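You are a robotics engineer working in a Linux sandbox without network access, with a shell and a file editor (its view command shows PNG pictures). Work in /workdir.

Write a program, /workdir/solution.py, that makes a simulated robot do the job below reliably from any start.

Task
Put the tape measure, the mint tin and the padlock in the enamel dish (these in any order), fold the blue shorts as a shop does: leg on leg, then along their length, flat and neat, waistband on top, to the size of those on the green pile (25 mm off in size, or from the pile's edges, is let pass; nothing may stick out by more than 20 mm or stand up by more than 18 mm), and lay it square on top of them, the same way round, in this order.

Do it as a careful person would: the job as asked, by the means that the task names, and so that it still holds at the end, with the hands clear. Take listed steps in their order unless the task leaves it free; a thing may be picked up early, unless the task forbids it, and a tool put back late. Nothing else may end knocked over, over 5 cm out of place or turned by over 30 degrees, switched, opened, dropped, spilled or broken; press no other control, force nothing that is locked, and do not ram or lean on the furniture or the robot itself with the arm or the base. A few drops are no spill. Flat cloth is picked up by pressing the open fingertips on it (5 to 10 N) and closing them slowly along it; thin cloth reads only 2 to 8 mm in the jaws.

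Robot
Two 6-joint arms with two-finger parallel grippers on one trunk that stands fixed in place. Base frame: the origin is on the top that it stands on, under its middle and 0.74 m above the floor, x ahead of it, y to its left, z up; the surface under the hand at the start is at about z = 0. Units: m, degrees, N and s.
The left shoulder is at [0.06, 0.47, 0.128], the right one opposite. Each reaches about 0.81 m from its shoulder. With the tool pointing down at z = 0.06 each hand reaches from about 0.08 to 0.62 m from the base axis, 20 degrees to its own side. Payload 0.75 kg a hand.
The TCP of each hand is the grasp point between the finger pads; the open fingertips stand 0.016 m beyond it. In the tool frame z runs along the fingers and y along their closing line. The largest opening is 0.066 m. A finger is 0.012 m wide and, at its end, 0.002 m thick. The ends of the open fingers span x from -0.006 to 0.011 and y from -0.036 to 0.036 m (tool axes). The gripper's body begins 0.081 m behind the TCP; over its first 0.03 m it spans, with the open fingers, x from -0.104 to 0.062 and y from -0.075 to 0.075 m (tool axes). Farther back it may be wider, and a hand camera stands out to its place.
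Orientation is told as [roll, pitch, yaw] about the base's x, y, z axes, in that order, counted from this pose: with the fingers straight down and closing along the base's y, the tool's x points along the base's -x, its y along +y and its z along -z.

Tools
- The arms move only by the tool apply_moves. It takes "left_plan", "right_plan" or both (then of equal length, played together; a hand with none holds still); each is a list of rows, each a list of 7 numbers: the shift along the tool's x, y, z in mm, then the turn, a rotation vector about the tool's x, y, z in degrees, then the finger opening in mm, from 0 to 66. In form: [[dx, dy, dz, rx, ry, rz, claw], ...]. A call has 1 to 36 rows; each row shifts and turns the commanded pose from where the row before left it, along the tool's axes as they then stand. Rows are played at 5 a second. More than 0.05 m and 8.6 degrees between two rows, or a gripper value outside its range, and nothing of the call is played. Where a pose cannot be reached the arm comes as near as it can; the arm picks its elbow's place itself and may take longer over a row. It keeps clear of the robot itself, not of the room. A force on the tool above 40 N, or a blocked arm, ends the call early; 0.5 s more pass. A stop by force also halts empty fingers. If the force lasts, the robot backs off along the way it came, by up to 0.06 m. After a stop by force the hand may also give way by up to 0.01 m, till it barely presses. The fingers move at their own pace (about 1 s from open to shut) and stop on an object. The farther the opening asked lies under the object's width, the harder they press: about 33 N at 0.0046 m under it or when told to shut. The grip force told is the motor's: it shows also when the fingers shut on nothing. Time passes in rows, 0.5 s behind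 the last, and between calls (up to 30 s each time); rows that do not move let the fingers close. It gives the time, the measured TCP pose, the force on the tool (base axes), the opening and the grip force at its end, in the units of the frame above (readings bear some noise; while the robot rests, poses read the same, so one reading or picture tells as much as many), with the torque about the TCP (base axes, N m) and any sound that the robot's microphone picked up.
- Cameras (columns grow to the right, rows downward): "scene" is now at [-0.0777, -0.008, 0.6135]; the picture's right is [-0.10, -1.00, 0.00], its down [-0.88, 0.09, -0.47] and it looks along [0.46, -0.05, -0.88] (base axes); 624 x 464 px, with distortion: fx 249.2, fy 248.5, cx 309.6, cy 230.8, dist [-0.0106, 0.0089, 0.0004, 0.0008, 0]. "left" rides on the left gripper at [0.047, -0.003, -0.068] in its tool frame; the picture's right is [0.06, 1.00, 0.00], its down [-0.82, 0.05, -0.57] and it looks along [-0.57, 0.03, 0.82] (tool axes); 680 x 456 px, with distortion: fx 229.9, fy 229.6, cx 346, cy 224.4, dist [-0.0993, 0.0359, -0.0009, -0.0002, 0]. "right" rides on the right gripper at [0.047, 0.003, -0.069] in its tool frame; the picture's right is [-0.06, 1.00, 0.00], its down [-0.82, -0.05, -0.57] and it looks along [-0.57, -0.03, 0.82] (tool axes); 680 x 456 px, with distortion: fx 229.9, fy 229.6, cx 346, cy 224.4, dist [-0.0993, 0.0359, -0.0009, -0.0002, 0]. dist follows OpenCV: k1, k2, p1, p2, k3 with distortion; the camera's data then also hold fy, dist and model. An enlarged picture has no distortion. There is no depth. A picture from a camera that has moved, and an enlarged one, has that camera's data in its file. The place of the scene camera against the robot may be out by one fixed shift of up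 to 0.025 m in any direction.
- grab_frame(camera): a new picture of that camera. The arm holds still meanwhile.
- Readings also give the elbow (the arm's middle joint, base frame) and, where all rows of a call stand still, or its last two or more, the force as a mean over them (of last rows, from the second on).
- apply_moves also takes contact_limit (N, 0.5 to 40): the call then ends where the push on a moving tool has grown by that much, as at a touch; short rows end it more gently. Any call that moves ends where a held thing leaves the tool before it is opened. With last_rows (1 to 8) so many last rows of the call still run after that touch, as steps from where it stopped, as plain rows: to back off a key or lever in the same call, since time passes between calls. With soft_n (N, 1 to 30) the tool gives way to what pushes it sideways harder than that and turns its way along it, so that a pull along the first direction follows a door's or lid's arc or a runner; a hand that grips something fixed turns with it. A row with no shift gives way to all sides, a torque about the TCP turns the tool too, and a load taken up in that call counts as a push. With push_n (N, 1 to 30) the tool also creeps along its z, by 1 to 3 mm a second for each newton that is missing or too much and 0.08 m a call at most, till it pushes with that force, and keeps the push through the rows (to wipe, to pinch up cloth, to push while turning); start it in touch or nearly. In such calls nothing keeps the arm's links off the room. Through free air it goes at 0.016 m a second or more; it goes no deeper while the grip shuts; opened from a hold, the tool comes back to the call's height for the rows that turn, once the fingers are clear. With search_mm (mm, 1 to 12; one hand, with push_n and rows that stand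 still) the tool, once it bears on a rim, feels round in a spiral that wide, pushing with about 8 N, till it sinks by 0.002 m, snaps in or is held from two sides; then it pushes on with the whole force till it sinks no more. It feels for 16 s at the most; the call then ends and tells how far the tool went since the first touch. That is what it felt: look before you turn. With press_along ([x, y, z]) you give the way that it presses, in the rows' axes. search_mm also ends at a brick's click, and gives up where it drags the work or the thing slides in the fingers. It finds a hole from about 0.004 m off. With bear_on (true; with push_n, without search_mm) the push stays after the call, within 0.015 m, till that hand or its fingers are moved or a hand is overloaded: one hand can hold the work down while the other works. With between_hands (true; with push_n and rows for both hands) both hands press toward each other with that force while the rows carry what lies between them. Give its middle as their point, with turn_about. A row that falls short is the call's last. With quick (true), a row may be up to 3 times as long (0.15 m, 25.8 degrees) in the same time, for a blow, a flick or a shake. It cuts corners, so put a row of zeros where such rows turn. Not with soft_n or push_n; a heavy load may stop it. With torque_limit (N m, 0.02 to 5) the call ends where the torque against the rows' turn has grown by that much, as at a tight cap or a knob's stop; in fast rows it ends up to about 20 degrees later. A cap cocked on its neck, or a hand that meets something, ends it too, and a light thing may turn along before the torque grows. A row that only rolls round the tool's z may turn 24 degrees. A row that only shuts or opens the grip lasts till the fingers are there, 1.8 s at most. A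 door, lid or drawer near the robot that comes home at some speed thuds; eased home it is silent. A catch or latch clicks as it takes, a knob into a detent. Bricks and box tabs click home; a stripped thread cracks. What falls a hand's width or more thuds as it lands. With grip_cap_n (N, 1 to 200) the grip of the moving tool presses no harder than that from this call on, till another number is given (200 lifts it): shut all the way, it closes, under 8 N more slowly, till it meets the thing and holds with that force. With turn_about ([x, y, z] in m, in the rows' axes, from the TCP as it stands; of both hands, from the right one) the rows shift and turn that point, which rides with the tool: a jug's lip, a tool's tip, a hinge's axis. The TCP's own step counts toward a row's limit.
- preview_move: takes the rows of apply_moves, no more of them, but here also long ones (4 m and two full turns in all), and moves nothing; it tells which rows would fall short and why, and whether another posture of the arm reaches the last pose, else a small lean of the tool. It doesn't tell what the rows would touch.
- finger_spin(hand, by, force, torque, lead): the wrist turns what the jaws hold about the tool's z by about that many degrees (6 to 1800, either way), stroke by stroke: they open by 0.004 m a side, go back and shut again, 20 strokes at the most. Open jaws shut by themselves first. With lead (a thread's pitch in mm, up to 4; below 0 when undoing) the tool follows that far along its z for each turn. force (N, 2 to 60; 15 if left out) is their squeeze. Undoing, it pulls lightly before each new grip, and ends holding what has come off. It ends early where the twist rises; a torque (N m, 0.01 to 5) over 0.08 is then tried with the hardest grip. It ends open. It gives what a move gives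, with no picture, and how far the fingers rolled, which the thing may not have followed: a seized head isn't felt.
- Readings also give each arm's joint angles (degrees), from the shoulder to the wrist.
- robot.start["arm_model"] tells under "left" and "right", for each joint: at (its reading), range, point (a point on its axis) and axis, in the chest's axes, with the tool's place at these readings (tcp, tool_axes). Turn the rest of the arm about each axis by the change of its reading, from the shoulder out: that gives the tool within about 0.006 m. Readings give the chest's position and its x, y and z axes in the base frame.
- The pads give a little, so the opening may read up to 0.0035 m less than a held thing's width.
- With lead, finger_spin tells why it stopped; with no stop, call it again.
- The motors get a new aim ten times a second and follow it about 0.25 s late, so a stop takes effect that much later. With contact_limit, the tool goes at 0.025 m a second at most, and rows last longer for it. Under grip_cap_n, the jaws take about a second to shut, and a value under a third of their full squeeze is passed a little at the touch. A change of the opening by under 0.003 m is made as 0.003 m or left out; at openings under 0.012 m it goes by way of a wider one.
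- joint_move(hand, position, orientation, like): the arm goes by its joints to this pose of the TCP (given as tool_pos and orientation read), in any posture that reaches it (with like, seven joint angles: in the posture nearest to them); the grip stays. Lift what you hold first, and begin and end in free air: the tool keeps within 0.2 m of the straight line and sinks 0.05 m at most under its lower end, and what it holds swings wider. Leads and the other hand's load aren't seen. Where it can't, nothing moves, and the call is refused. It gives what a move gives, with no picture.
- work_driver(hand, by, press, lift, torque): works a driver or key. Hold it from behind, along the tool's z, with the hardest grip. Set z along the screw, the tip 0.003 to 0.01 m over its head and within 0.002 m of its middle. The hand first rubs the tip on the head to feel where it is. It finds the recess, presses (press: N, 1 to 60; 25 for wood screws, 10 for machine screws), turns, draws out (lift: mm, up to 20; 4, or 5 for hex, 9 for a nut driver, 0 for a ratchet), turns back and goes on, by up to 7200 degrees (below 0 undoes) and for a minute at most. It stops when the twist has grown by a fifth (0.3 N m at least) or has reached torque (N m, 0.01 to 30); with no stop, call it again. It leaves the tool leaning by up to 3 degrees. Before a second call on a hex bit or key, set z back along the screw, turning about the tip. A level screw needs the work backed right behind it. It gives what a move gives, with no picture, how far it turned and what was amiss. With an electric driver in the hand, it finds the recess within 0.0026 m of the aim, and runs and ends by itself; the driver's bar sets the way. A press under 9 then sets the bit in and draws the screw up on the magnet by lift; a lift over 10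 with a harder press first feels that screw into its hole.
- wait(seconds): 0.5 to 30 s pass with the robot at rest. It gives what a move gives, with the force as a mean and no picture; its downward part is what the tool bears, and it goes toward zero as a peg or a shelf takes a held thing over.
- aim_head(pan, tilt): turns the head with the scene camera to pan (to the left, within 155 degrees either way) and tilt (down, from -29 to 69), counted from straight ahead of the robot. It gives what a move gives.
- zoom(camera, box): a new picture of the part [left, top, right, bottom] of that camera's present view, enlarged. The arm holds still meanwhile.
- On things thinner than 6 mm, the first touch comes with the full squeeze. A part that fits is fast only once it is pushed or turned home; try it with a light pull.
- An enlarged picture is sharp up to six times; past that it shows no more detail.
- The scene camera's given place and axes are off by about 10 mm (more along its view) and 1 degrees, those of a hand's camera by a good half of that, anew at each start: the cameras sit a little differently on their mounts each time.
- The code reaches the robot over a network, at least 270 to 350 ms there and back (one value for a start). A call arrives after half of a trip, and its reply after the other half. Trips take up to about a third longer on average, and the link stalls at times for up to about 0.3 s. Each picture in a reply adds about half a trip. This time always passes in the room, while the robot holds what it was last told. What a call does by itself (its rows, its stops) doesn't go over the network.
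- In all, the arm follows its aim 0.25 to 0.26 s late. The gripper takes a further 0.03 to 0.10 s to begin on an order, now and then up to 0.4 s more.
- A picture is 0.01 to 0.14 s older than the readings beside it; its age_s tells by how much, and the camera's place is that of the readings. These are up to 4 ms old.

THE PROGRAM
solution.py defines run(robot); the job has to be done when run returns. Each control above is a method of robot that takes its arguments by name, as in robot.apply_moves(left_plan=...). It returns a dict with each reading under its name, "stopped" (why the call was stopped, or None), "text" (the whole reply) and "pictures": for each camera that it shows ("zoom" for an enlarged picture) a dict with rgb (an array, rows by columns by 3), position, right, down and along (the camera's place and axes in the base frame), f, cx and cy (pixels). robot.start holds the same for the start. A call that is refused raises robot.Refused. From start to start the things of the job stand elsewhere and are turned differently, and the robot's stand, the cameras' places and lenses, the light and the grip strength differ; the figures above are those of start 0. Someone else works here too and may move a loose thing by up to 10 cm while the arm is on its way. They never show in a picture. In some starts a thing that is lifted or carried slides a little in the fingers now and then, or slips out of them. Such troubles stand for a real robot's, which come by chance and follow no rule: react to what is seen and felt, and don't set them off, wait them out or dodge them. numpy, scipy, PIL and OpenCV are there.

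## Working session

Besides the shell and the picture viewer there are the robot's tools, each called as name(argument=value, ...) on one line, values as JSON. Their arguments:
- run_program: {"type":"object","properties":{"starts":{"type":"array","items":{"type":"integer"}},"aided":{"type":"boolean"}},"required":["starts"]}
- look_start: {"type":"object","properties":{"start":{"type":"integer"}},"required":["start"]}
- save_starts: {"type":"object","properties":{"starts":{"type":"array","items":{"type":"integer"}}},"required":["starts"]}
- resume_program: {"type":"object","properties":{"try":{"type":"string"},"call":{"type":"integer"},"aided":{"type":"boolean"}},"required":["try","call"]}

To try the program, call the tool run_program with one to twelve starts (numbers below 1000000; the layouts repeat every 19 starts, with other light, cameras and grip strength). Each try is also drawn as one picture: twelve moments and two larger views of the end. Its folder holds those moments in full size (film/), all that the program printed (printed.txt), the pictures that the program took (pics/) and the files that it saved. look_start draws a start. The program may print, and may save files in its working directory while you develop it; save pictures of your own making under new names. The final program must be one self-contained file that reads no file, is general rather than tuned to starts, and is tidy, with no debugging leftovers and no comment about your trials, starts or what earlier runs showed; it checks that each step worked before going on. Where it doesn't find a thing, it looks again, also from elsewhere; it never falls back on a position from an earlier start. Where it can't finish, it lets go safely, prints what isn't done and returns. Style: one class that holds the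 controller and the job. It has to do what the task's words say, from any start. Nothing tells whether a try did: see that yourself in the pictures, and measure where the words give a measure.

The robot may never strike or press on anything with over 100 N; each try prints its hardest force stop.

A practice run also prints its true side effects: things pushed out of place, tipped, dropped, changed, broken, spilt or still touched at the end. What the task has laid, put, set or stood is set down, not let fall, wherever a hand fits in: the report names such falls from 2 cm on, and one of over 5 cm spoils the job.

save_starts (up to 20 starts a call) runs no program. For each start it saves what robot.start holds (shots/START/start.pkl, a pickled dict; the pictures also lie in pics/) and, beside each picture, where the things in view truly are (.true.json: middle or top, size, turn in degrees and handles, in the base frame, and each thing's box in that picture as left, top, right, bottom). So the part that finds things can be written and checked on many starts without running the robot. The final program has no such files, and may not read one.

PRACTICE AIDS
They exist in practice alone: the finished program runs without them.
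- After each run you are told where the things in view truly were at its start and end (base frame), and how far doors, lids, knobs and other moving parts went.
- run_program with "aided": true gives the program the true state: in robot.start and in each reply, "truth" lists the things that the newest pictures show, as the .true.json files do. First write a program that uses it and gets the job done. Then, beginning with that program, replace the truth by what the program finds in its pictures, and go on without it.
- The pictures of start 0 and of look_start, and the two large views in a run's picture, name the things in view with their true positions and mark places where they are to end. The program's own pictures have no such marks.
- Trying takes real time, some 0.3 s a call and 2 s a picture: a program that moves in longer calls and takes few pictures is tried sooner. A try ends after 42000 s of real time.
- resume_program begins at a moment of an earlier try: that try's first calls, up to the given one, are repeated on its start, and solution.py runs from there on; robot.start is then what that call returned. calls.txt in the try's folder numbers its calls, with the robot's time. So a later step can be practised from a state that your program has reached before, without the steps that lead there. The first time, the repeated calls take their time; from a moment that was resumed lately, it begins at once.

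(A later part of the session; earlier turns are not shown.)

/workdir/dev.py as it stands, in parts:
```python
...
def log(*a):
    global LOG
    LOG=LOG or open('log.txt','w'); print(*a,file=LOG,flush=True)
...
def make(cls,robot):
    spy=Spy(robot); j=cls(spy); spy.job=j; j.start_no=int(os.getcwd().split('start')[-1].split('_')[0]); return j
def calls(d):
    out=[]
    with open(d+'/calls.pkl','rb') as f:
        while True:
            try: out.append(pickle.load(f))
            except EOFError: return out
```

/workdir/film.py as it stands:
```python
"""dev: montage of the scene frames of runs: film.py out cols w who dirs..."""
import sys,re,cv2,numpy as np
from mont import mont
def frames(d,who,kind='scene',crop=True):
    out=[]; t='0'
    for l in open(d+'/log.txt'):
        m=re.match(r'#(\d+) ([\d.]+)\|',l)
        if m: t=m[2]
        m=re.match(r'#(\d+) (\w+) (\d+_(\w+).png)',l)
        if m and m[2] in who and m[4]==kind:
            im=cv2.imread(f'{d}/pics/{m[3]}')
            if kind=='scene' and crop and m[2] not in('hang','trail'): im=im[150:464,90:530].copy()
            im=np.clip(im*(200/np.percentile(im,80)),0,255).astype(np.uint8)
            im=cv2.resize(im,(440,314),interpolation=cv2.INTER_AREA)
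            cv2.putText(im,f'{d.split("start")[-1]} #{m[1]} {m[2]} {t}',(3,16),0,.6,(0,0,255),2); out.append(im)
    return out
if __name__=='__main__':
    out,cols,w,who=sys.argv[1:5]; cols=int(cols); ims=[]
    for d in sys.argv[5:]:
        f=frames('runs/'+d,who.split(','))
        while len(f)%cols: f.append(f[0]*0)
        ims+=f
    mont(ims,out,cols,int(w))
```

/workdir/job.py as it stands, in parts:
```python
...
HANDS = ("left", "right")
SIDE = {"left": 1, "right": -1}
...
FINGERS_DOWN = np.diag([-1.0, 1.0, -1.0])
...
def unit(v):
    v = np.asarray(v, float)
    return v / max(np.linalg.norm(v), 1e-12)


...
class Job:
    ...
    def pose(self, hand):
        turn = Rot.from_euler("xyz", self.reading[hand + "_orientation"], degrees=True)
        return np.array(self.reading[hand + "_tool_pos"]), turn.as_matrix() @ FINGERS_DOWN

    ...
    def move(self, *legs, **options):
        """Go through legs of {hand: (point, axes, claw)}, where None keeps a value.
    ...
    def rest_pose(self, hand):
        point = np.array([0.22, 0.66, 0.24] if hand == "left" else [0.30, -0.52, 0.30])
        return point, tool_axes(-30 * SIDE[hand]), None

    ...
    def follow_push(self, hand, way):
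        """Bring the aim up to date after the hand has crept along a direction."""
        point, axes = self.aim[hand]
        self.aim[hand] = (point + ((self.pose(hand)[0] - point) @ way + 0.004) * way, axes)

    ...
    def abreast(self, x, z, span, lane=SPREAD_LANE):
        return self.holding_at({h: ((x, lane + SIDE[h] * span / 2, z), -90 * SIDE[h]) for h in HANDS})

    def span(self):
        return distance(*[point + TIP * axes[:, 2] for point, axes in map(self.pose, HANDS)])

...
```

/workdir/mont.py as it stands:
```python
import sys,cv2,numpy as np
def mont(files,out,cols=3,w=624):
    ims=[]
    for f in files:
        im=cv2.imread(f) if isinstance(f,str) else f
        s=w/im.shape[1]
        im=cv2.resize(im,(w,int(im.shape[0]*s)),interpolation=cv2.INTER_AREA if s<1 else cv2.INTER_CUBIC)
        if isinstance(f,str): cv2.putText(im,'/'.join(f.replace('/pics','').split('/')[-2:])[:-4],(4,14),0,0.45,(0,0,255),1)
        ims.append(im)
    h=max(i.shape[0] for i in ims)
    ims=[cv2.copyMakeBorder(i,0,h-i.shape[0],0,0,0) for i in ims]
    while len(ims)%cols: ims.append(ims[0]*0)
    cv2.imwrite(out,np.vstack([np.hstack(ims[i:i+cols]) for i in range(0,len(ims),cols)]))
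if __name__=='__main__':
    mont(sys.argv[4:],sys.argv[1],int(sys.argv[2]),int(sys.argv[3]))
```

```bash
cd /workdir; export OMP_NUM_THREADS=1; python3 film.py v/a.png 8 250 survey 012_start{38,39,42,43,45,46}; python3 film.py v/b.png 8 250 survey 012_start{47,48,50,51,52,54}; for s in 38 39 42 43 45 46 47 48 50 51 52 54; do echo "== $s $(grep variant runs/012_start$s/log.txt)"; grep -E "area|> hang|find_waistband" runs/012_start$s/log.txt | sed -E 's/\[\]//; s/array//g; s/([0-9]\.[0-9]{2})[0-9]+/\1/g; s/  +/ /g; s/> find_waistband/W/; s/> hang/H/' | tr '\n' ' ' | sed 's/ area/\n  a/g'; echo; done
```

```text
== 38 variant 2 0

  a 0.22  H (0.16, 0.44) 
  a 0.38  W None  H (0.30, 0.46) 
  a 0.4  W None 
  a 0.41  W None  H (0.41, 0.36) 
  a 0.38 
== 39 variant 3 1

  a 0.22 
  a 0.21  H (0.16, 0.41) 
  a 0.33  W None  H (0.25, 0.46) 
  a 0.49  W [([ 0.18, -0.11]), ([ 0.51, -0.07])]  H (0.28, 0.46) 
  a 0.64 
== 42 variant 5 0

  a 0.22  H (0.14, 0.41) 
  a 0.34  W None  H (0.28, 0.46) 
  a 0.48  W [([ 0.13, -0.05]), ([ 0.49, -0.01])]  H (0.28, 0.46) 
  a 0.75  H (0.21, 0.45) 
  a 0.7 
== 43 variant 2 1

  a 0.22  H (0.15, 0.42) 
  a 0.35  W None  H (0.28, 0.46) 
  a 0.56  W [([ 0.13, -0.04]), ([ 0.46, -0.01])]  H (0.27, 0.46) 
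  a 0.75  H (0.22, 0.46) 
  a 0.62  W [([0.18, 0.17]), ([ 0.15, -0.09])]  H (0.20, 0.44) 
  a 0.62 
== 45 variant 3 0

  a 0.21  H (0.18, 0.35) 
  a 0.26  H (0.30, 0.46) 
  a 0.41  W None  H (0.49, 0.41) 
  a 0.55  W [([ 0.44, -0.13]), ([0.57 , 0.14])]  H (0.24, 0.46) 
  a 0.62  W None  H (0.43, 0.41) 
  a 0.54 
== 46 variant 5 1

  a 0.21  H (0.19, 0.36) 
  a 0.33  W None  H (0.26, 0.46) 
  a 0.37  W [([0.37, 0.17 ]), ([0.17, 0.16])]  H (0.15, 0.46) 
  a 0.56  W [([0.27 , 0.18]), ([ 0.17, -0.06])]  H (0.20, 0.46) 
  a 0.57  W None  H (0.45, 0.37) 
  a 0.52  W None  H (0.50, 0.46) 
  a 0.69 
== 47 variant 2 0

  a 0.21 
  a 0.23  H (0.22, 0.40) 
  a 0.36  W None 
  a 0.23  H (0.24, 0.46) 
  a 0.36  W None 
  a 0.36 
== 48 variant 3 1

  a 0.22  H (0.19, 0.4) 
  a 0.36  W None  H (0.23, 0.46) 
  a 0.31  W [([0.47, 0.08]), ([0.21, 0.21 ])]  H (0.21, 0.46) 
  a 0.49 
== 50 variant 5 0

  a 0.21  H (0.16, 0.43) 
  a 0.32  W [([0.45, 0.11 ]), ([0.30, 0.19])]  H (0.09, 0.46) 
  a 0.36  W [([0.61, 0.06]), ([0.45 , 0.15])]  H (0.41, 0.46) 
  a 0.58  W None  H (0.49, 0.45) 
  a 0.55  W [([ 0.49, -0.08]), ([0.47, 0.26])]  H (0.29, 0.46) 
  a 0.74 
== 51 variant 2 1

  a 0.21  H (0.16, 0.4) 
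  a 0.31  W [([ 0.44, -0.07]), ([0.48, 0.06])]  H (0.23, 0.46) 
  a 0.33  W [([0.51, 0.09]), ([0.18, 0.19])]  H (0.28, 0.46) 
  a 0.55  W [([0.33, 0.38]), ([0.12, 0.28])]  H (0.39, 0.46) 
  a 0.52 
== 52 variant 3 0

  a 0.21  H (0.16, 0.46) 
  a 0.41  W [([ 0.46, -0.11]), ([0.58, 0.12])]  H (0.21, 0.46) 
  a 0.61  W None  H (0.40, 0.38) 
  a 0.62  W [([0.41, 0.29]), ([0.23, 0.33])]  H (0.44, 0.46) 
  a 0.69  W [([0.40, 0.34 ]), ([0.19, 0.26])]  H (0.51, 0.37) 
  a 0.5 
== 54 variant 5 1

  a 0.22  H (0.19, 0.35) 
  a 0.37  W [([ 0.48, -0.08]), ([0.50, 0.10])] 
  a 0.38  W [([ 0.50, -0.08]), ([0.54, 0.14 ])]  H (0.17, 0.46) 
  a 0.53  W [([0.18, 0.14]), ([ 0.19, -0.06])]  H (0.12, 0.4) 
  a 0.54  W [([0.15, 0.12 ]), ([ 0.17, -0.04])]  H (0.09, 0.38) 
  a 0.47  W None  H (0.36, 0.35) 
  a 0.48 
```

View /workdir/v/a.png

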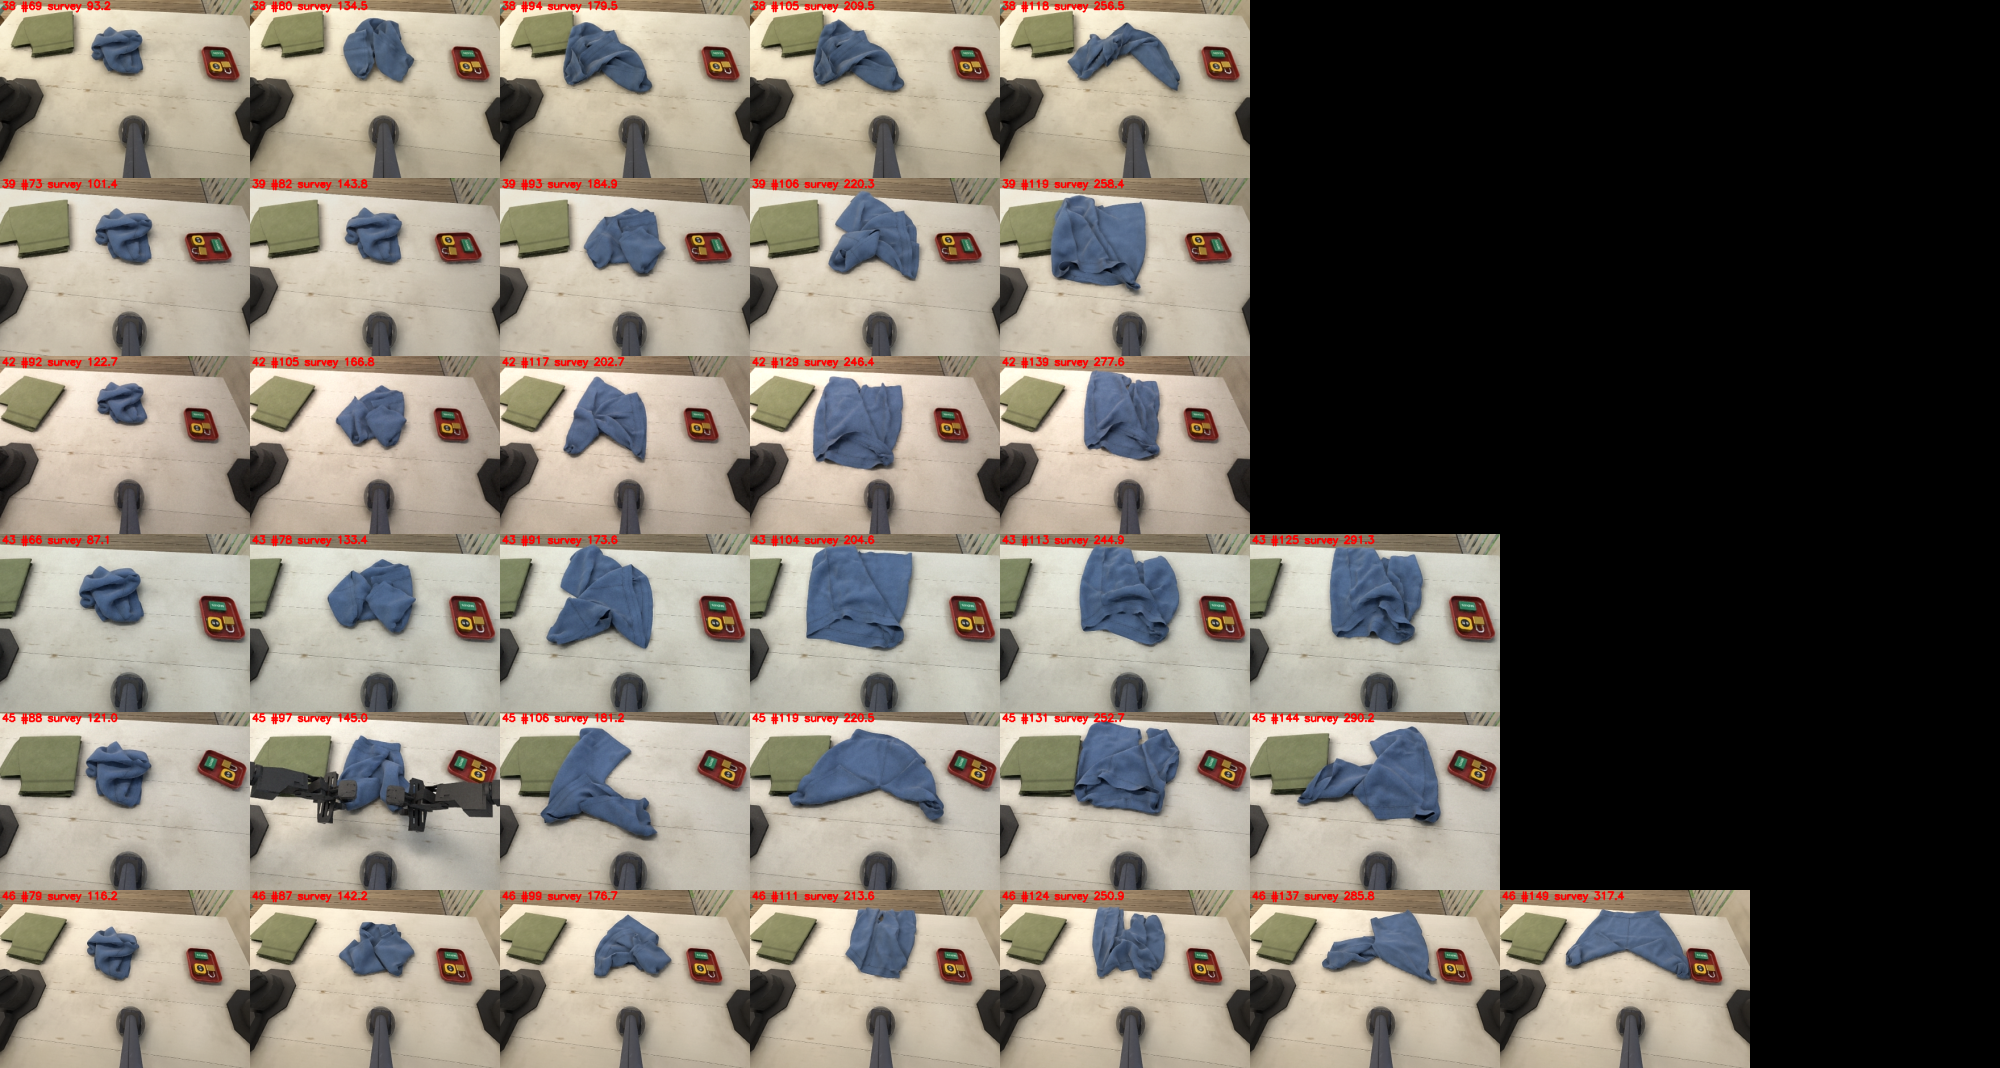

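View /workdir/v/b.png

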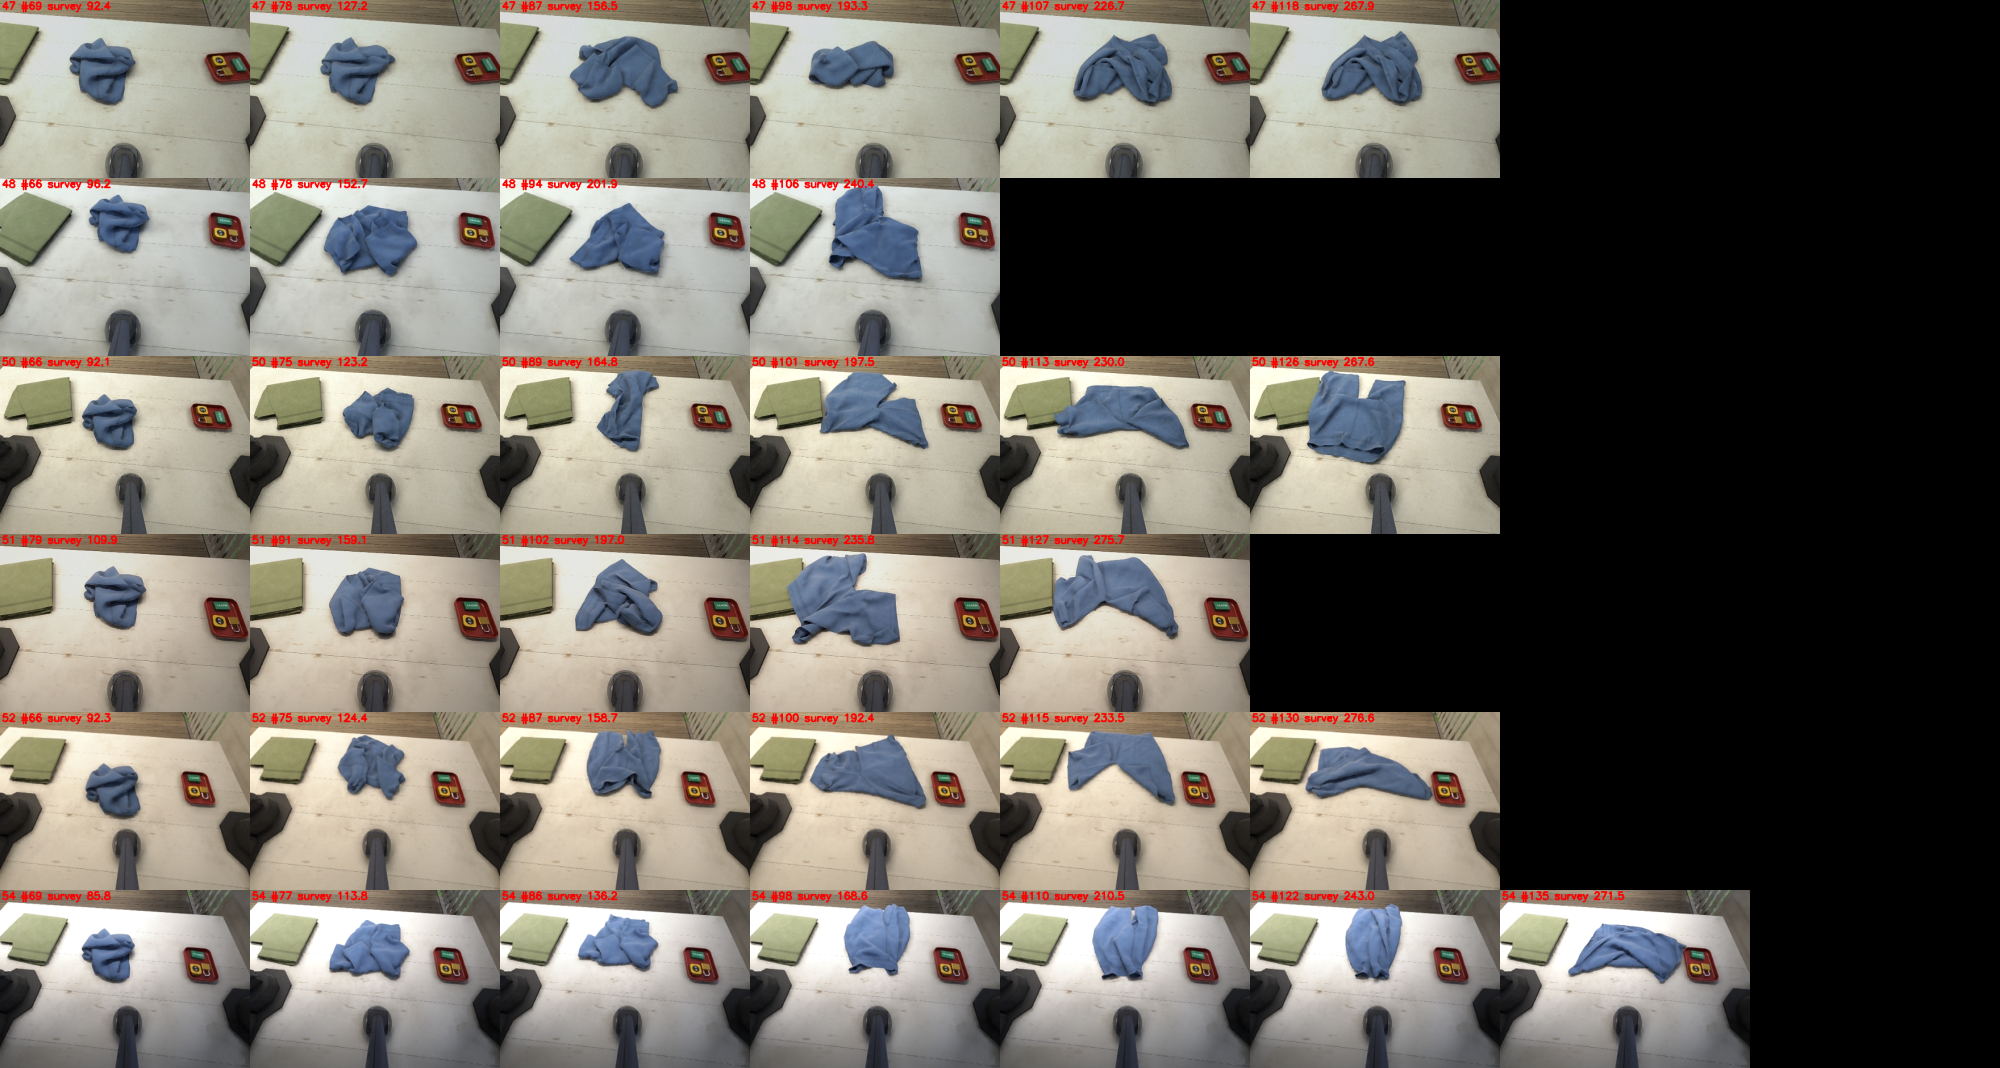

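```bash
cd /workdir; export OMP_NUM_THREADS=1; cat > t_st.py <<'EOF'
from dev import *
import glob
for d in sorted(glob.glob('runs/012_*')):
    C=calls(d); prev=None
    for c in C:
        if c['name']!='apply_moves': continue
        r=c['reply']
        if c['kw'].get('push_n') and c['kw']['push_n']!=7:
            p=prev['reply']; f=lambda r,k:np.array(r[k])
            print(d[-2:],c['n'],c['kw']['push_n'],'dt %.1f'%(r['time']-p['time']),'dy',[round(1000*(r[h+'_tool_pos'][1]-p[h+'_tool_pos'][1])) for h in HANDS],'Fy0',[p[h+'_contact_force'][1] for h in HANDS],'Fy',[r[h+'_contact_force'][1] for h in HANDS],'w',[round(1000*r[h+'_grip_width'],1) for h in HANDS],(r['stopped'] or '')[:30])
            last=r['text']
        prev=c
print(last)
EOF
python3 t_st.py
```

```text
38 76 2 dt 1.0 dy [0, 0] Fy0 [3.1, -4.0] Fy [1.4, -1.1] w [2.2, 3.0] 
38 90 2 dt 1.0 dy [1, 1] Fy0 [0.5, -2.4] Fy [2.2, -0.9] w [2.4, 4.3] 
38 114 2 dt 1.0 dy [0, 1] Fy0 [1.7, -2.4] Fy [0.0, 0.0] w [2.4, 2.4] 
39 89 3 dt 1.1 dy [0, 1] Fy0 [2.9, -4.3] Fy [0.9, -0.7] w [2.0, 3.8] 
39 102 3 dt 1.2 dy [0, -1] Fy0 [1.8, -0.7] Fy [-1.2, 2.5] w [2.3, 2.9] 
39 115 3 dt 1.1 dy [0, 0] Fy0 [0.3, -3.3] Fy [-0.6, -1.2] w [2.6, 5.2] 
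42 101 5 dt 1.1 dy [0, -1] Fy0 [4.7, -0.4] Fy [-1.7, 4.3] w [2.1, 3.3] 
42 113 5 dt 1.0 dy [0, -1] Fy0 [2.4, -0.4] Fy [-0.7, 3.5] w [3.9, 2.3] 
42 125 5 dt 1.0 dy [3, 2] Fy0 [-0.5, -2.4] Fy [-3.0, 3.1] w [3.2, 4.1] 
42 135 5 dt 1.0 dy [1, 2] Fy0 [3.2, -3.0] Fy [-0.3, 4.5] w [3.1, 5.2] 
43 74 2 dt 1.1 dy [0, 0] Fy0 [2.5, -3.8] Fy [0.5, -0.4] w [1.7, 3.4] 
43 87 2 dt 1.0 dy [0, 0] Fy0 [2.1, -0.6] Fy [-1.7, 2.9] w [6.5, 1.0] 
43 100 2 dt 1.0 dy [2, 1] Fy0 [0.1, -2.2] Fy [-3.1, -1.5] w [1.4, 2.7] 
43 109 2 dt 1.0 dy [1, 1] Fy0 [3.1, -3.8] Fy [-1.3, -2.3] w [1.7, 6.1] 
43 121 2 dt 1.1 dy [1, 0] Fy0 [2.3, -3.1] Fy [1.7, -2.9] w [3.4, 6.5] 
45 93 3 dt 1.0 dy [0, 0] Fy0 [2.3, -3.7] Fy [-2.8, -0.7] w [3.5, 4.3] 
45 102 3 dt 1.1 dy [0, 1] Fy0 [2.9, -3.3] Fy [0.1, 3.8] w [3.5, 5.9] 
45 115 3 dt 1.0 dy [1, 1] Fy0 [0.6, -1.1] Fy [-0.3, 2.7] w [4.3, 1.9] 
45 127 3 dt 1.0 dy [1, 0] Fy0 [0.7, -3.7] Fy [-2.6, -1.8] w [7.6, 2.2] 
45 140 3 dt 1.0 dy [1, -1] Fy0 [-1.7, -1.0] Fy [-1.5, 0.2] w [3.0, 3.2] 
46 83 5 dt 1.1 dy [0, 0] Fy0 [2.8, -4.0] Fy [-2.0, 1.8] w [2.7, 3.0] 
46 95 5 dt 1.1 dy [2, 1] Fy0 [0.7, -2.7] Fy [-2.1, 3.0] w [1.5, 3.4] 
46 107 5 dt 1.1 dy [0, 2] Fy0 [3.3, -3.1] Fy [-0.4, 3.6] w [1.5, 6.8] 
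46 120 5 dt 1.0 dy [1, 1] Fy0 [1.6, -2.8] Fy [-2.7, 2.8] w [2.3, 4.6] 
46 133 5 dt 1.1 dy [0, 2] Fy0 [-0.3, 0.2] Fy [-1.7, 3.5] w [2.7, 4.6] 
46 145 5 dt 1.1 dy [1, 0] Fy0 [0.0, -1.2] Fy [-1.9, 3.4] w [2.3, 2.3] 
47 83 2 dt 1.0 dy [0, 0] Fy0 [3.0, -3.7] Fy [1.5, 0.5] w [4.2, 4.8] 
47 103 2 dt 1.0 dy [0, 0] Fy0 [2.8, 0.0] Fy [1.7, -0.2] w [3.2, 2.6] 
48 74 3 dt 1.1 dy [0, 0] Fy0 [3.6, -3.0] Fy [2.5, 3.0] w [2.5, 3.7] 
48 90 3 dt 1.1 dy [0, 1] Fy0 [3.2, -3.0] Fy [-0.3, 1.1] w [1.9, 6.2] 
48 102 3 dt 1.0 dy [0, -3] Fy0 [2.1, 1.0] Fy [1.8, 3.7] w [2.2, 4.0] 
50 71 5 dt 1.0 dy [0, 0] Fy0 [2.8, -4.0] Fy [-0.8, 1.7] w [1.9, 3.8] 
50 85 5 dt 1.1 dy [-1, -3] Fy0 [3.6, 1.1] Fy [-3.8, 5.9] w [3.4, 2.3] 
50 97 5 dt 1.1 dy [2, 1] Fy0 [-0.5, -3.1] Fy [-2.5, 2.8] w [3.0, 2.3] 
50 109 5 dt 1.1 dy [2, -1] Fy0 [-0.3, -1.5] Fy [-0.7, 1.1] w [3.0, 2.3] 
50 122 5 dt 1.4 dy [-1, -2] Fy0 [2.3, 0.3] Fy [-1.9, 4.1] w [2.3, 4.2] 
51 87 2 dt 1.2 dy [0, 0] Fy0 [4.3, -5.1] Fy [0.6, -3.5] w [2.3, 7.2] 
51 98 2 dt 1.1 dy [0, 0] Fy0 [3.0, -3.7] Fy [2.4, 2.0] w [3.0, 3.4] 
51 110 2 dt 1.1 dy [-2, -1] Fy0 [2.0, 0.7] Fy [-2.8, 1.7] w [5.3, 3.0] 
51 123 2 dt 1.1 dy [0, 1] Fy0 [2.7, -1.7] Fy [0.2, -0.4] w [1.9, 2.7] 
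52 71 3 dt 1.0 dy [0, 0] Fy0 [2.6, -3.3] Fy [-2.0, -0.1] w [2.2, 4.0] 
52 83 3 dt 1.1 dy [1, 2] Fy0 [1.4, 2.2] Fy [-0.5, 4.5] w [3.2, 2.3] 
52 96 3 dt 1.1 dy [0, 2] Fy0 [1.6, -1.9] Fy [-0.4, 3.8] w [2.7, 3.1] 
52 111 3 dt 1.2 dy [0, -1] Fy0 [0.5, -0.7] Fy [-0.1, 3.5] w [2.0, 2.9] 
52 126 3 dt 1.1 dy [0, 0] Fy0 [-0.4, -0.7] Fy [-1.5, 2.5] w [4.0, 2.3] 
54 73 5 dt 1.1 dy [0, 0] Fy0 [1.9, -3.9] Fy [-3.0, 0.8] w [3.7, 6.2] 
54 94 5 dt 1.0 dy [0, 1] Fy0 [3.2, -3.2] Fy [-1.6, 4.1] w [3.3, 2.4] 
54 106 5 dt 1.2 dy [0, 1] Fy0 [2.3, -3.6] Fy [0.9, 0.5] w [4.4, 4.2] 
54 118 5 dt 1.0 dy [0, 0] Fy0 [2.9, -4.6] Fy [-0.9, 2.9] w [4.2, 4.6] 
54 131 5 dt 1.0 dy [0, -1] Fy0 [0.9, -0.3] Fy [-1.9, 1.4] w [3.7, 2.4] 
time: 261.0
left_tool_pos: [0.3928, 0.2306, 0.5171]
left_orientation: [43.0, -25.4, -100.8]
left_contact_force: [0.3, -1.9, 0.2]
left_torque: [-0.02, 0.05, 0.06]
left_grip_width: 0.0037
left_grasp_force: 25.7
left_joint angles: [35.9, -0.6, 0.0, 43.3, -0.3, 88.7, -54.9]
left_elbow: [0.1059, 0.4371, 0.429]
right_tool_pos: [0.3886, -0.1515, 0.5164]
right_orientation: [-46.4, -34.4, 105.8]
right_contact_force: [0.9, 1.4, -2.5]
right_torque: [0.05, -0.01, -0.04]
right_grip_width: 0.0024
right_grasp_force: 6.4
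right_joint angles: [44.1, 3.0, 0.0, 43.7, 0.0, 78.0, -46.7]
right_elbow: [0.114, -0.4181, 0.425]
left joints allow a turn about the tool's z of: [120.0, -230.0]
right joints allow a turn about the tool's z of: [220.0, -120.0]
chest position: [0.0, 0.0002, 0.1278]
chest axes: [[1.0, 0.0, 0.0], [0.0, 1.0, 0.0], [0.0, 0.0, 1.0]]
head pan, tilt: [4.9, 51.9]
```

```bash
cd /workdir; sed -n '/find_pile/,$p' runs/012_start43/log.txt | grep -v -E "stitching_along|fits|zoom" | cut -c1-190 | head -75; grep -B4 -A3 -h "left the" runs/012_start{38,39,47,54}/log.txt | cut -c1-170 | head -50
```

```text
#66 survey 081_scene.png 
  area 0.22
  > wide_grips [] {'left': (array([0.3984, 0.1869]), -82.40170424495155), 'right': (array([0.4221, 0.0091]), 97.59829575504847)}
#68 96.2|340 take l p=[0.4   0.195 0.038] e=[2. 0. 4.] F=[1.0, -0.8, 1.0] w=1.7 
#68 96.2|340 take r p=[0.427 0.    0.036] e=[ 4. -1.  2.] F=[0.0, 0.0, 1.7] w=0.0 
#69 99.2|453 pinch r p=[ 0.428 -0.002  0.029] e=[ 7. -0.  3.] F=[-0.7, -0.7, 2.4] w=43.9 
#70 102.7|599 pinch r p=[0.428 0.001 0.013] e=[  7.   2. -13.] F=[-1.8, -2.8, 8.5] w=0.0 
#71 105.9|739 pinch r p=[0.423 0.008 0.025] e=[ 7. -1. -1.] F=[0.1, -0.5, 2.7] w=55.8 
#72 113.2|1174 pinch r p=[0.422 0.011 0.017] e=[ 6.  2. -9.] F=[-3.3, -3.2, 8.6] w=7.8 
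#73 116.7|1347 carry l p=[0.392 0.134 0.526] e=[ 2.  4. -2.] F=[-3.7, 2.5, -6.2] w=1.7 
#73 116.7|1347 carry r p=[ 0.391 -0.047  0.512] e=[ -0.   5. -14.] F=[-3.2, -3.8, -5.9] w=3.4 
#74 117.8|1385 carry l p=[0.392 0.134 0.526] e=[ 2.  4. -2.] F=[0.0, 0.5, -2.8] w=1.7 
#74 117.8|1385 carry r p=[ 0.391 -0.047  0.512] e=[  0.   5. -13.] F=[-0.2, -0.4, -2.0] w=3.4 
#75 hang 093_scene.png ([[0.49, -0.009, 0.36], [0.49, 0.121, 0.371], [0.388, 0.025, 0.122], [0.427, 0.053, 0.248]], [0.462, -0.027, 0.204], 0.14, 0.528)
  > hang [] (0.15985641795968306, 0.42)
#76 123.8|1707 carry l p=[0.187 0.116 0.026] e=[  9. -10.   8.] F=[2.7, -0.9, 2.6] w=2.0 
#76 123.8|1707 carry r p=[ 0.193 -0.042  0.022] e=[15.  5.  4.] F=[2.1, -2.0, 9.3] w=3.1 
#77 133.4|2018 park l p=[0.221 0.647 0.23 ] e=[  1. -13. -10.] F=[-1.2, -1.3, -2.0] w=35.7 
#77 133.4|2018 park r p=[ 0.302 -0.515  0.289] e=[  2.   5. -11.] F=[-2.6, 1.3, -2.4] w=36.4 
#78 survey 097_scene.png ([[0.389, -0.027, 0.031], [0.353, 0.12, 0.034], [0.49, 0.016, 0.002], [0.408, 0.06, 0.019]], [0.485, -0.095, 0.023], 0.34, 0.056)
  area 0.35
  > find_waistband [] None
  > wide_grips [] {'left': (array([0.2282, 0.1291]), -22.60049595554235), 'right': (array([0.5046, 0.014 ]), 157.39950404445767)}
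#83 142.2|2085 pinch l p=[0.231 0.12  0.032] e=[  5. -12.   4.] F=[0.3, 0.1, 1.5] w=43.9 
#83 142.2|2085 pinch r p=[0.511 0.004 0.021] e=[ 5.  2. -3.] F=[1.1, 0.4, 2.2] w=42.2 
#84 144.7|2210 pinch l p=[0.228 0.117 0.023] e=[  2. -15.  -5.] F=[0.0, -0.5, 4.3] w=12.2 stopped in row 4 (left hand): the held thing left the tool; the commanded pose is now the measured o
#84 144.7|2210 pinch r p=[0.51  0.009 0.009] e=[  5.   8. -15.] F=[1.8, 0.8, 2.4] w=13.3 stopped in row 4 (left hand): the held thing left the tool; the commanded pose is now the measured on
#85 146.1|2285 pinch l p=[0.227 0.115 0.025] e=[-1. -1.  2.] F=[-2.0, 1.2, 6.1] w=7.5 
#85 146.1|2285 pinch r p=[0.507 0.007 0.009] e=[0. 1. 0.] F=[6.8, 6.2, 2.9] w=3.1 
#86 150.7|2446 carry l p=[0.39  0.189 0.526] e=[ 0. -1. -3.] F=[-4.0, 2.1, -7.7] w=6.5 
#86 150.7|2446 carry r p=[ 0.388 -0.112  0.524] e=[-3. -1. -4.] F=[-0.6, -0.6, -4.6] w=1.0 
#87 151.7|2480 carry l p=[0.39  0.189 0.526] e=[ 0. -1. -3.] F=[0.3, -1.7, -0.4] w=6.5 
#87 151.7|2480 carry r p=[ 0.387 -0.113  0.525] e=[-3. -1. -3.] F=[2.6, 2.9, 1.9] w=1.0 
#88 hang 109_scene.png ([[0.374, 0.159, 0.019], [0.417, 0.076, 0.494], [0.406, -0.109, 0.465], [0.432, -0.105, 0.189]], [0.406, -0.126, 0.384], 0.17, 0.537)
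  > hang [] (0.2828158277868826, 0.465)
  > folding_lane [] 0.11
#89 158.5|2747 carry l p=[0.14  0.246 0.027] e=[ 6. -7.  7.] F=[2.7, 0.1, 6.2] w=6.1 
#89 158.5|2747 carry r p=[ 0.136 -0.032  0.028] e=[2. 2. 8.] F=[0.3, -0.2, 1.2] w=1.0 
#90 173.6|3280 park l p=[0.222 0.65  0.233] e=[  2. -10.  -7.] F=[-1.9, -2.0, -2.1] w=36.4 
#90 173.6|3280 park r p=[ 0.293 -0.516  0.299] e=[-7.  4. -1.] F=[-1.6, 0.9, -1.2] w=36.0 
#91 survey 113_scene.png ([[0.519, 0.218, 0.001], [0.174, 0.144, 0.019], [0.19, -0.038, 0.005], [0.445, -0.042, 0.004]], [0.256, -0.072, 0.002], 0.54, 0.087)
  area 0.56
  > find_waistband [] [array([ 0.1335, -0.0456]), array([ 0.4656, -0.0189])]
  > end_grips [] {'left': (array([ 0.444 , -0.0006]), -175.40636773038224), 'right': (array([ 0.1518, -0.024 ]), 4.593632269617761)}
#97 182.6|3325 pinch l p=[0.45  0.006 0.025] e=[ 4. -2.  6.] F=[1.1, -1.9, 1.8] w=42.2 
#97 182.6|3325 pinch r p=[ 0.15  -0.023  0.028] e=[0. 4. 8.] F=[0.0, 0.9, 1.6] w=45.2 
#98 186.2|3458 pinch l p=[0.446 0.    0.021] e=[ 0. -7.  2.] F=[2.3, -0.7, 11.1] w=1.7 
#98 186.2|3458 pinch r p=[ 0.151 -0.02   0.015] e=[ 2.  7. -5.] F=[1.2, 1.2, 9.1] w=7.1 
#99 190.9|3589 carry l p=[0.394 0.18  0.515] e=[  3.  -9. -15.] F=[-0.7, 0.1, -4.7] w=1.4 
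#99 190.9|3589 carry r p=[ 0.383 -0.109  0.522] e=[-7.  1. -6.] F=[-2.1, -2.2, -6.6] w=2.7 
#100 191.9|3613 carry l p=[0.393 0.182 0.517] e=[  3.  -6. -13.] F=[1.8, -3.1, 4.7] w=1.4 
#100 191.9|3613 carry r p=[ 0.383 -0.108  0.523] e=[-8.  2. -5.] F=[-2.7, -1.5, -4.8] w=2.7 
#101 hang 124_scene.png ([[0.456, 0.19, 0.001], [0.372, -0.143, 0.054], [0.376, -0.073, 0.528], [0.444, 0.092, 0.419]], [0.462, -0.07, 0.412], 0.18, 0.532)
  > hang [] (0.271642832314276, 0.465)
  > folding_lane [] 0.11
#102 198.8|3780 carry l p=[0.138 0.244 0.021] e=[ 4. -5.  1.] F=[1.7, 1.2, 6.8] w=0.7 
#102 198.8|3780 carry r p=[ 0.139 -0.022  0.023] e=[5. 7. 4.] F=[1.0, 0.3, 2.1] w=3.1 
#103 204.6|3880 park l p=[0.22  0.655 0.228] e=[  0.  -5. -12.] F=[-1.3, -1.8, -2.1] w=35.7 
#103 204.6|3880 park r p=[ 0.295 -0.515  0.292] e=[-5.  5. -8.] F=[-2.1, -0.6, -2.6] w=36.0 
#104 survey 128_scene.png ([[0.537, 0.224, 0.001], [0.576, -0.103, 0.002], [0.128, 0.0, 0.02], [0.218, 0.159, 0.01]], [0.202, 0.004, 0.026], 0.72, 0.047)
  area 0.75
  > end_grips [] {'left': (array([0.1663, 0.2312]), -91.81021612329447), 'right': (array([ 0.1584, -0.0204]), 88.18978387670553)}
#106 210.7|3937 pinch l p=[0.169 0.233 0.02 ] e=[ 4. -5.  1.] F=[1.1, -0.4, 6.4] w=43.9 
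#106 210.7|3937 pinch r p=[ 0.161 -0.023  0.02 ] e=[3. 5. 1.] F=[0.4, 1.1, 1.1] w=44.9 
#107 214.3|4132 pinch l p=[0.168 0.233 0.02 ] e=[ 3. -5.  1.] F=[2.5, 0.2, 8.0] w=2.0 
#107 214.3|4132 pinch r p=[ 0.164 -0.02   0.017] e=[ 6.  7. -2.] F=[1.6, -0.1, 8.2] w=6.8 
#108 218.2|4242 carry l p=[0.386 0.164 0.523] e=[-4. -2. -6.] F=[-3.0, 3.1, -6.5] w=1.7 
#108 218.2|4242 carry r p=[ 0.383 -0.085  0.522] e=[-7.  3. -5.] F=[-3.4, -3.8, -6.8] w=6.1 
#109 219.2|4265 carry l p=[0.388 0.165 0.525] e=[-3. -1. -5.] F=[-0.5, -1.3, 0.8] w=1.7 
#109 219.2|4265 carry r p=[ 0.383 -0.084  0.522] e=[-7.  3. -5.] F=[-2.2, -2.3, -5.2] w=6.1 
#110 hang 135_scene.png ([[0.463, 0.146, 0.021], [0.481, -0.079, 0.109], [0.362, -0.075, 0.5], [0.393, 0.082, 0.47]], [0.43, -0.03, 0.485], 0.15, 0.528)
  > hang [] (0.22951513973918922, 0.465)
#111 225.2|4393 carry l p=[0.183 0.153 0.024] e=[ 5. -7.  5.] F=[1.7, -0.8, 4.2] w=1.7 
#111 225.2|4393 carry r p=[ 0.18  -0.072  0.023] e=[2. 8. 4.] F=[0.7, 0.7, 5.2] w=6.1 
#112 244.9|4791 park l p=[0.218 0.653 0.23 ] e=[ -3.  -7. -10.] F=[-1.1, -2.3, -1.6] w=35.7 
#100 195.5|3608 pinch l p=[0.501 0.282 0.017] e=[  8.  -6. -11.] F=[0.8, 0.8, 8.2] w=0.0 
#100 195.5|3608 pinch r p=[ 0.188 -0.033  0.018] e=[  5.   2. -10.] F=[0.3, 0.1, 9.0] w=4.9 
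#101 198.9|3724 pinch l p=[0.489 0.278 0.029] e=[ 6. -3.  1.] F=[0.3, 1.4, 1.7] w=55.9 
#102 202.7|3844 pinch l p=[0.491 0.276 0.019] e=[ 8. -5. -9.] F=[-0.7, 0.5, 7.9] w=2.4 
#103 204.3|3905 carry l p=[0.484 0.279 0.112] e=[  93.   21. -419.] F=[0.5, -0.3, -2.9] w=2.4 stopped in row 4 (right hand): the held thing left the tool; the commanded p
#103 204.3|3905 carry r p=[ 0.185 -0.04   0.116] e=[-205.  140. -413.] F=[0.0, -0.3, -2.1] w=0.0 stopped in row 4 (right hand): the held thing left the tool; the commande
#104 209.5|3956 park l p=[0.219 0.656 0.235] e=[-1. -5. -5.] F=[-1.3, -2.2, -2.2] w=36.2 
#104 209.5|3956 park r p=[ 0.297 -0.521  0.293] e=[-3. -1. -7.] F=[-1.2, 0.9, -2.0] w=35.9 
#105 survey 128_scene.png ([[0.229, -0.04, 0.007], [0.511, 0.322, 0.008], [0.274, 0.272, 0.05], [0.402, 0.16, 0.049]], [0.24, 0.24, 0.051], 0.4, 0.07)
--
#23 30.2|93 settle r p=[ 0.337 -0.14   0.059] e=[ 3. -0.  4.] F=[0.2, 0.5, 1.6] w=58.0 
#24 still_below 028_right.png 
#25 32.4|97 carry_to_dish r p=[ 0.338 -0.14   0.024] e=[3. 0. 5.] F=[0.3, -0.2, 2.1] w=58.0 
#26 34.5|101 carry_to_dish r p=[ 0.338 -0.14   0.023] e=[ 3. -1.  4.] F=[0.6, 0.2, 4.4] w=35.4 
#27 39.4|113 carry_to_dish r p=[ 0.304 -0.282  0.059] e=[3. 2. 0.] F=[0.6, 0.8, 0.0] w=0.0 stopped in row 17 (right hand): the held thing left the tool; the commanded pos
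#28 41.9|117 carry_to_dish r p=[ 0.304 -0.283  0.06 ] e=[-0. -1.  0.] F=[0.8, 0.5, 0.3] w=8.1 
#29 45.1|123 park r p=[ 0.296 -0.52   0.297] e=[-4.  1. -3.] F=[-2.9, 1.0, -2.3] w=8.1 
#30 locate 036_zoom.png 
--
#77 125.8|1075 pinch l p=[0.428 0.141 0.019] e=[-3. -7. -7.] F=[1.3, 1.1, 8.6] w=6.1 
#77 125.8|1075 pinch r p=[ 0.435 -0.045  0.017] e=[-1.  6. -9.] F=[-1.5, -1.2, 8.4] w=0.0 
#78 129.3|1258 pinch r p=[ 0.43  -0.043  0.026] e=[ 3. -0.  1.] F=[0.8, -0.5, 2.7] w=55.7 
#79 136.8|1647 pinch r p=[ 0.429 -0.039  0.021] e=[ 2.  3. -4.] F=[0.1, -1.6, 7.9] w=7.8 
#80 139.0|1726 carry l p=[0.42  0.147 0.114] e=[  30.   21. -414.] F=[0.7, -0.4, 0.4] w=0.0 stopped in row 4 (left hand): the held thing left the tool; the commanded pose
#80 139.0|1726 carry r p=[ 0.42  -0.041  0.109] e=[  29.    7. -417.] F=[-1.2, -1.9, 0.0] w=2.0 stopped in row 4 (left hand): the held thing left the tool; the commanded 
#81 143.8|1800 park l p=[0.215 0.656 0.23 ] e=[ -5.  -4. -10.] F=[-1.3, -2.1, -1.8] w=36.0 
#81 143.8|1800 park r p=[ 0.298 -0.519  0.294] e=[-2.  1. -7.] F=[-2.2, 1.3, -2.9] w=36.0 
#82 survey 101_scene.png ([[0.431, -0.009, 0.007], [0.439, 0.106, 0.001], [0.283, 0.068, 0.002], [0.388, -0.046, 0.004]], [0.281, -0.037, 0.002], 0.2, 0.084)
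--
  > find_waistband [] [array([ 0.1827, -0.1199]), array([ 0.5133, -0.0792])]
  > end_grips [] {'left': (array([ 0.491 , -0.0618]), -172.99319543381694), 'right': (array([ 0.2001, -0.0976]), 7.006804566183064)}
#111 230.2|4393 pinch l p=[ 0.493 -0.038  0.017] e=[ 2. 11.  2.] F=[-3.7, 5.4, 10.8] w=42.6 
#111 230.2|4393 pinch r p=[ 0.197 -0.102  0.018] e=[-0. -1. -1.] F=[-0.3, -0.1, 4.5] w=42.9 
#112 232.9|4451 pinch l p=[ 0.486 -0.042  0.018] e=[-5.  6.  3.] F=[-3.2, 5.2, 2.2] w=12.8 stopped in row 4 (right hand): the held thing left the tool; the commanded pose
#112 232.9|4451 pinch r p=[ 0.198 -0.098  0.018] e=[ 0.  3. -2.] F=[0.0, -0.6, 3.4] w=15.1 stopped in row 4 (right hand): the held thing left the tool; the commanded pose
#113 239.2|4659 pinch l p=[ 0.486 -0.042  0.018] e=[ 0. -0.  1.] F=[2.8, -2.1, 0.5] w=2.6 
#113 239.2|4659 pinch r p=[ 0.198 -0.096  0.02 ] e=[0. 1. 1.] F=[0.0, 0.1, 2.6] w=6.4 
#114 244.1|4778 carry l p=[0.385 0.191 0.528] e=[-5.  3. -2.] F=[-1.4, 0.3, -3.7] w=2.6 
--
  fits [(array([ 0.166, -0.105]), 43, 0.264), (array([0.042, 0.085]), -22, 0.132), (array([ 0.164, -0.003]), -6, 0.051)]
  > wide_grips [] {'left': (array([0.3508, 0.2216]), -89.09747477658051), 'right': (array([0.354 , 0.0152]), 90.9025252234195)}
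#71 100.3|326 pinch l p=[0.349 0.231 0.03 ] e=[0. 1. 3.] F=[-0.4, 1.7, 1.2] w=44.0 
#71 100.3|326 pinch r p=[0.356 0.004 0.032] e=[ 4. -2.  5.] F=[0.5, -0.2, 3.3] w=44.2 
#72 102.8|428 pinch l p=[0.348 0.228 0.016] e=[  0.  -2. -10.] F=[-3.7, 2.5, 6.6] w=13.8 stopped in row 4 (right hand): the held thing left the tool; the commanded pose i
#72 102.8|428 pinch r p=[0.356 0.006 0.023] e=[ 3.  0. -3.] F=[-0.3, -1.9, 2.8] w=14.2 stopped in row 4 (right hand): the held thing left the tool; the commanded pose is 
#73 109.0|728 pinch l p=[0.35  0.228 0.016] e=[1. 0. 0.] F=[-0.1, -0.9, 0.0] w=1.0 
#73 109.0|728 pinch r p=[0.356 0.007 0.026] e=[1. 1. 2.] F=[0.0, 0.5, 2.6] w=7.8 
#74 111.3|848 carry l p=[0.358 0.206 0.252] e=[ -33.   58. -277.] F=[-0.3, 0.7, -2.5] w=0.8 stopped in row 7 (right hand): the held thing left the tool; the commanded pos
#74 111.3|848 carry r p=[ 0.362 -0.016  0.249] e=[ -29.   54. -277.] F=[-0.2, 1.5, -1.1] w=0.0 stopped in row 7 (right hand): the held thing left the tool; the commanded 
#75 115.7|873 park r p=[ 0.299 -0.516  0.292] e=[-1.  4. -8.] F=[-2.0, 0.9, -2.7] w=36.0 
```

```bash
cd /workdir
cat > solution.py <<'EOF'
import sys; sys.path.insert(0,'/workdir')
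from dev import *
def run(robot):
    j=make(Job,robot); R=j.robot
    def say(s): log('@',s,'t %.1f'%j.reading['time'],'span %.3f'%j.span(),[np.round(j.pose(h)[0],3).tolist() for h in HANDS],[j.reading[h+'_contact_force'][1] for h in HANDS],(j.reading['stopped'] or '')[:150])
    def home():
        for h in HANDS:
            p,a,_=j.rest_pose(h)
            try:
                j.reading=R.joint_move(hand=h,position=p.tolist(),orientation=Rot.from_matrix(a@FINGERS_DOWN).as_euler('xyz',degrees=True).tolist()); j.aim[h]=(p,a)
                say('home '+h+str(j.reading[h+'_joint angles']))
            except R.Refused as e: log('@ refused',e)
    def ready(out=0):
        j.move({h:(None,None,0) for h in HANDS}|j.abreast(.4,.2,.22),j.abreast(.4,.52,.20-out),j.abreast(.4,.52,.20)); say('ready %g'%out)
    j.move({h:(None,None,0) for h in HANDS})
    for out in (0,.016):
        for lim in (3,5,7):
            ready(out); j.move(j.abreast(.4,.52,.5)|{'speed':.025},contact_limit=lim); say('limit %g'%lim)
            if j.reading['stopped']:
                j.move(j.abreast(.4,.52,.5)|{'speed':.025},contact_limit=lim); say(' again')
    for T in (2,5):
        ready(); apart=unit(sum(SIDE[h]*j.aim[h][1][1] for h in HANDS))
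        j.move({h:(None,None,None) for h in HANDS}|{'rows':15},push_n=T,press_along=apart.tolist()); say('push %g'%T)
        log(j.reading['text'][:400])
        for h in HANDS: j.follow_push(h,j.aim[h][1]@apart)
        j.move(j.abreast(.14,.13,.25)); say('near'); home()
EOF
```

```text
(no output)
```

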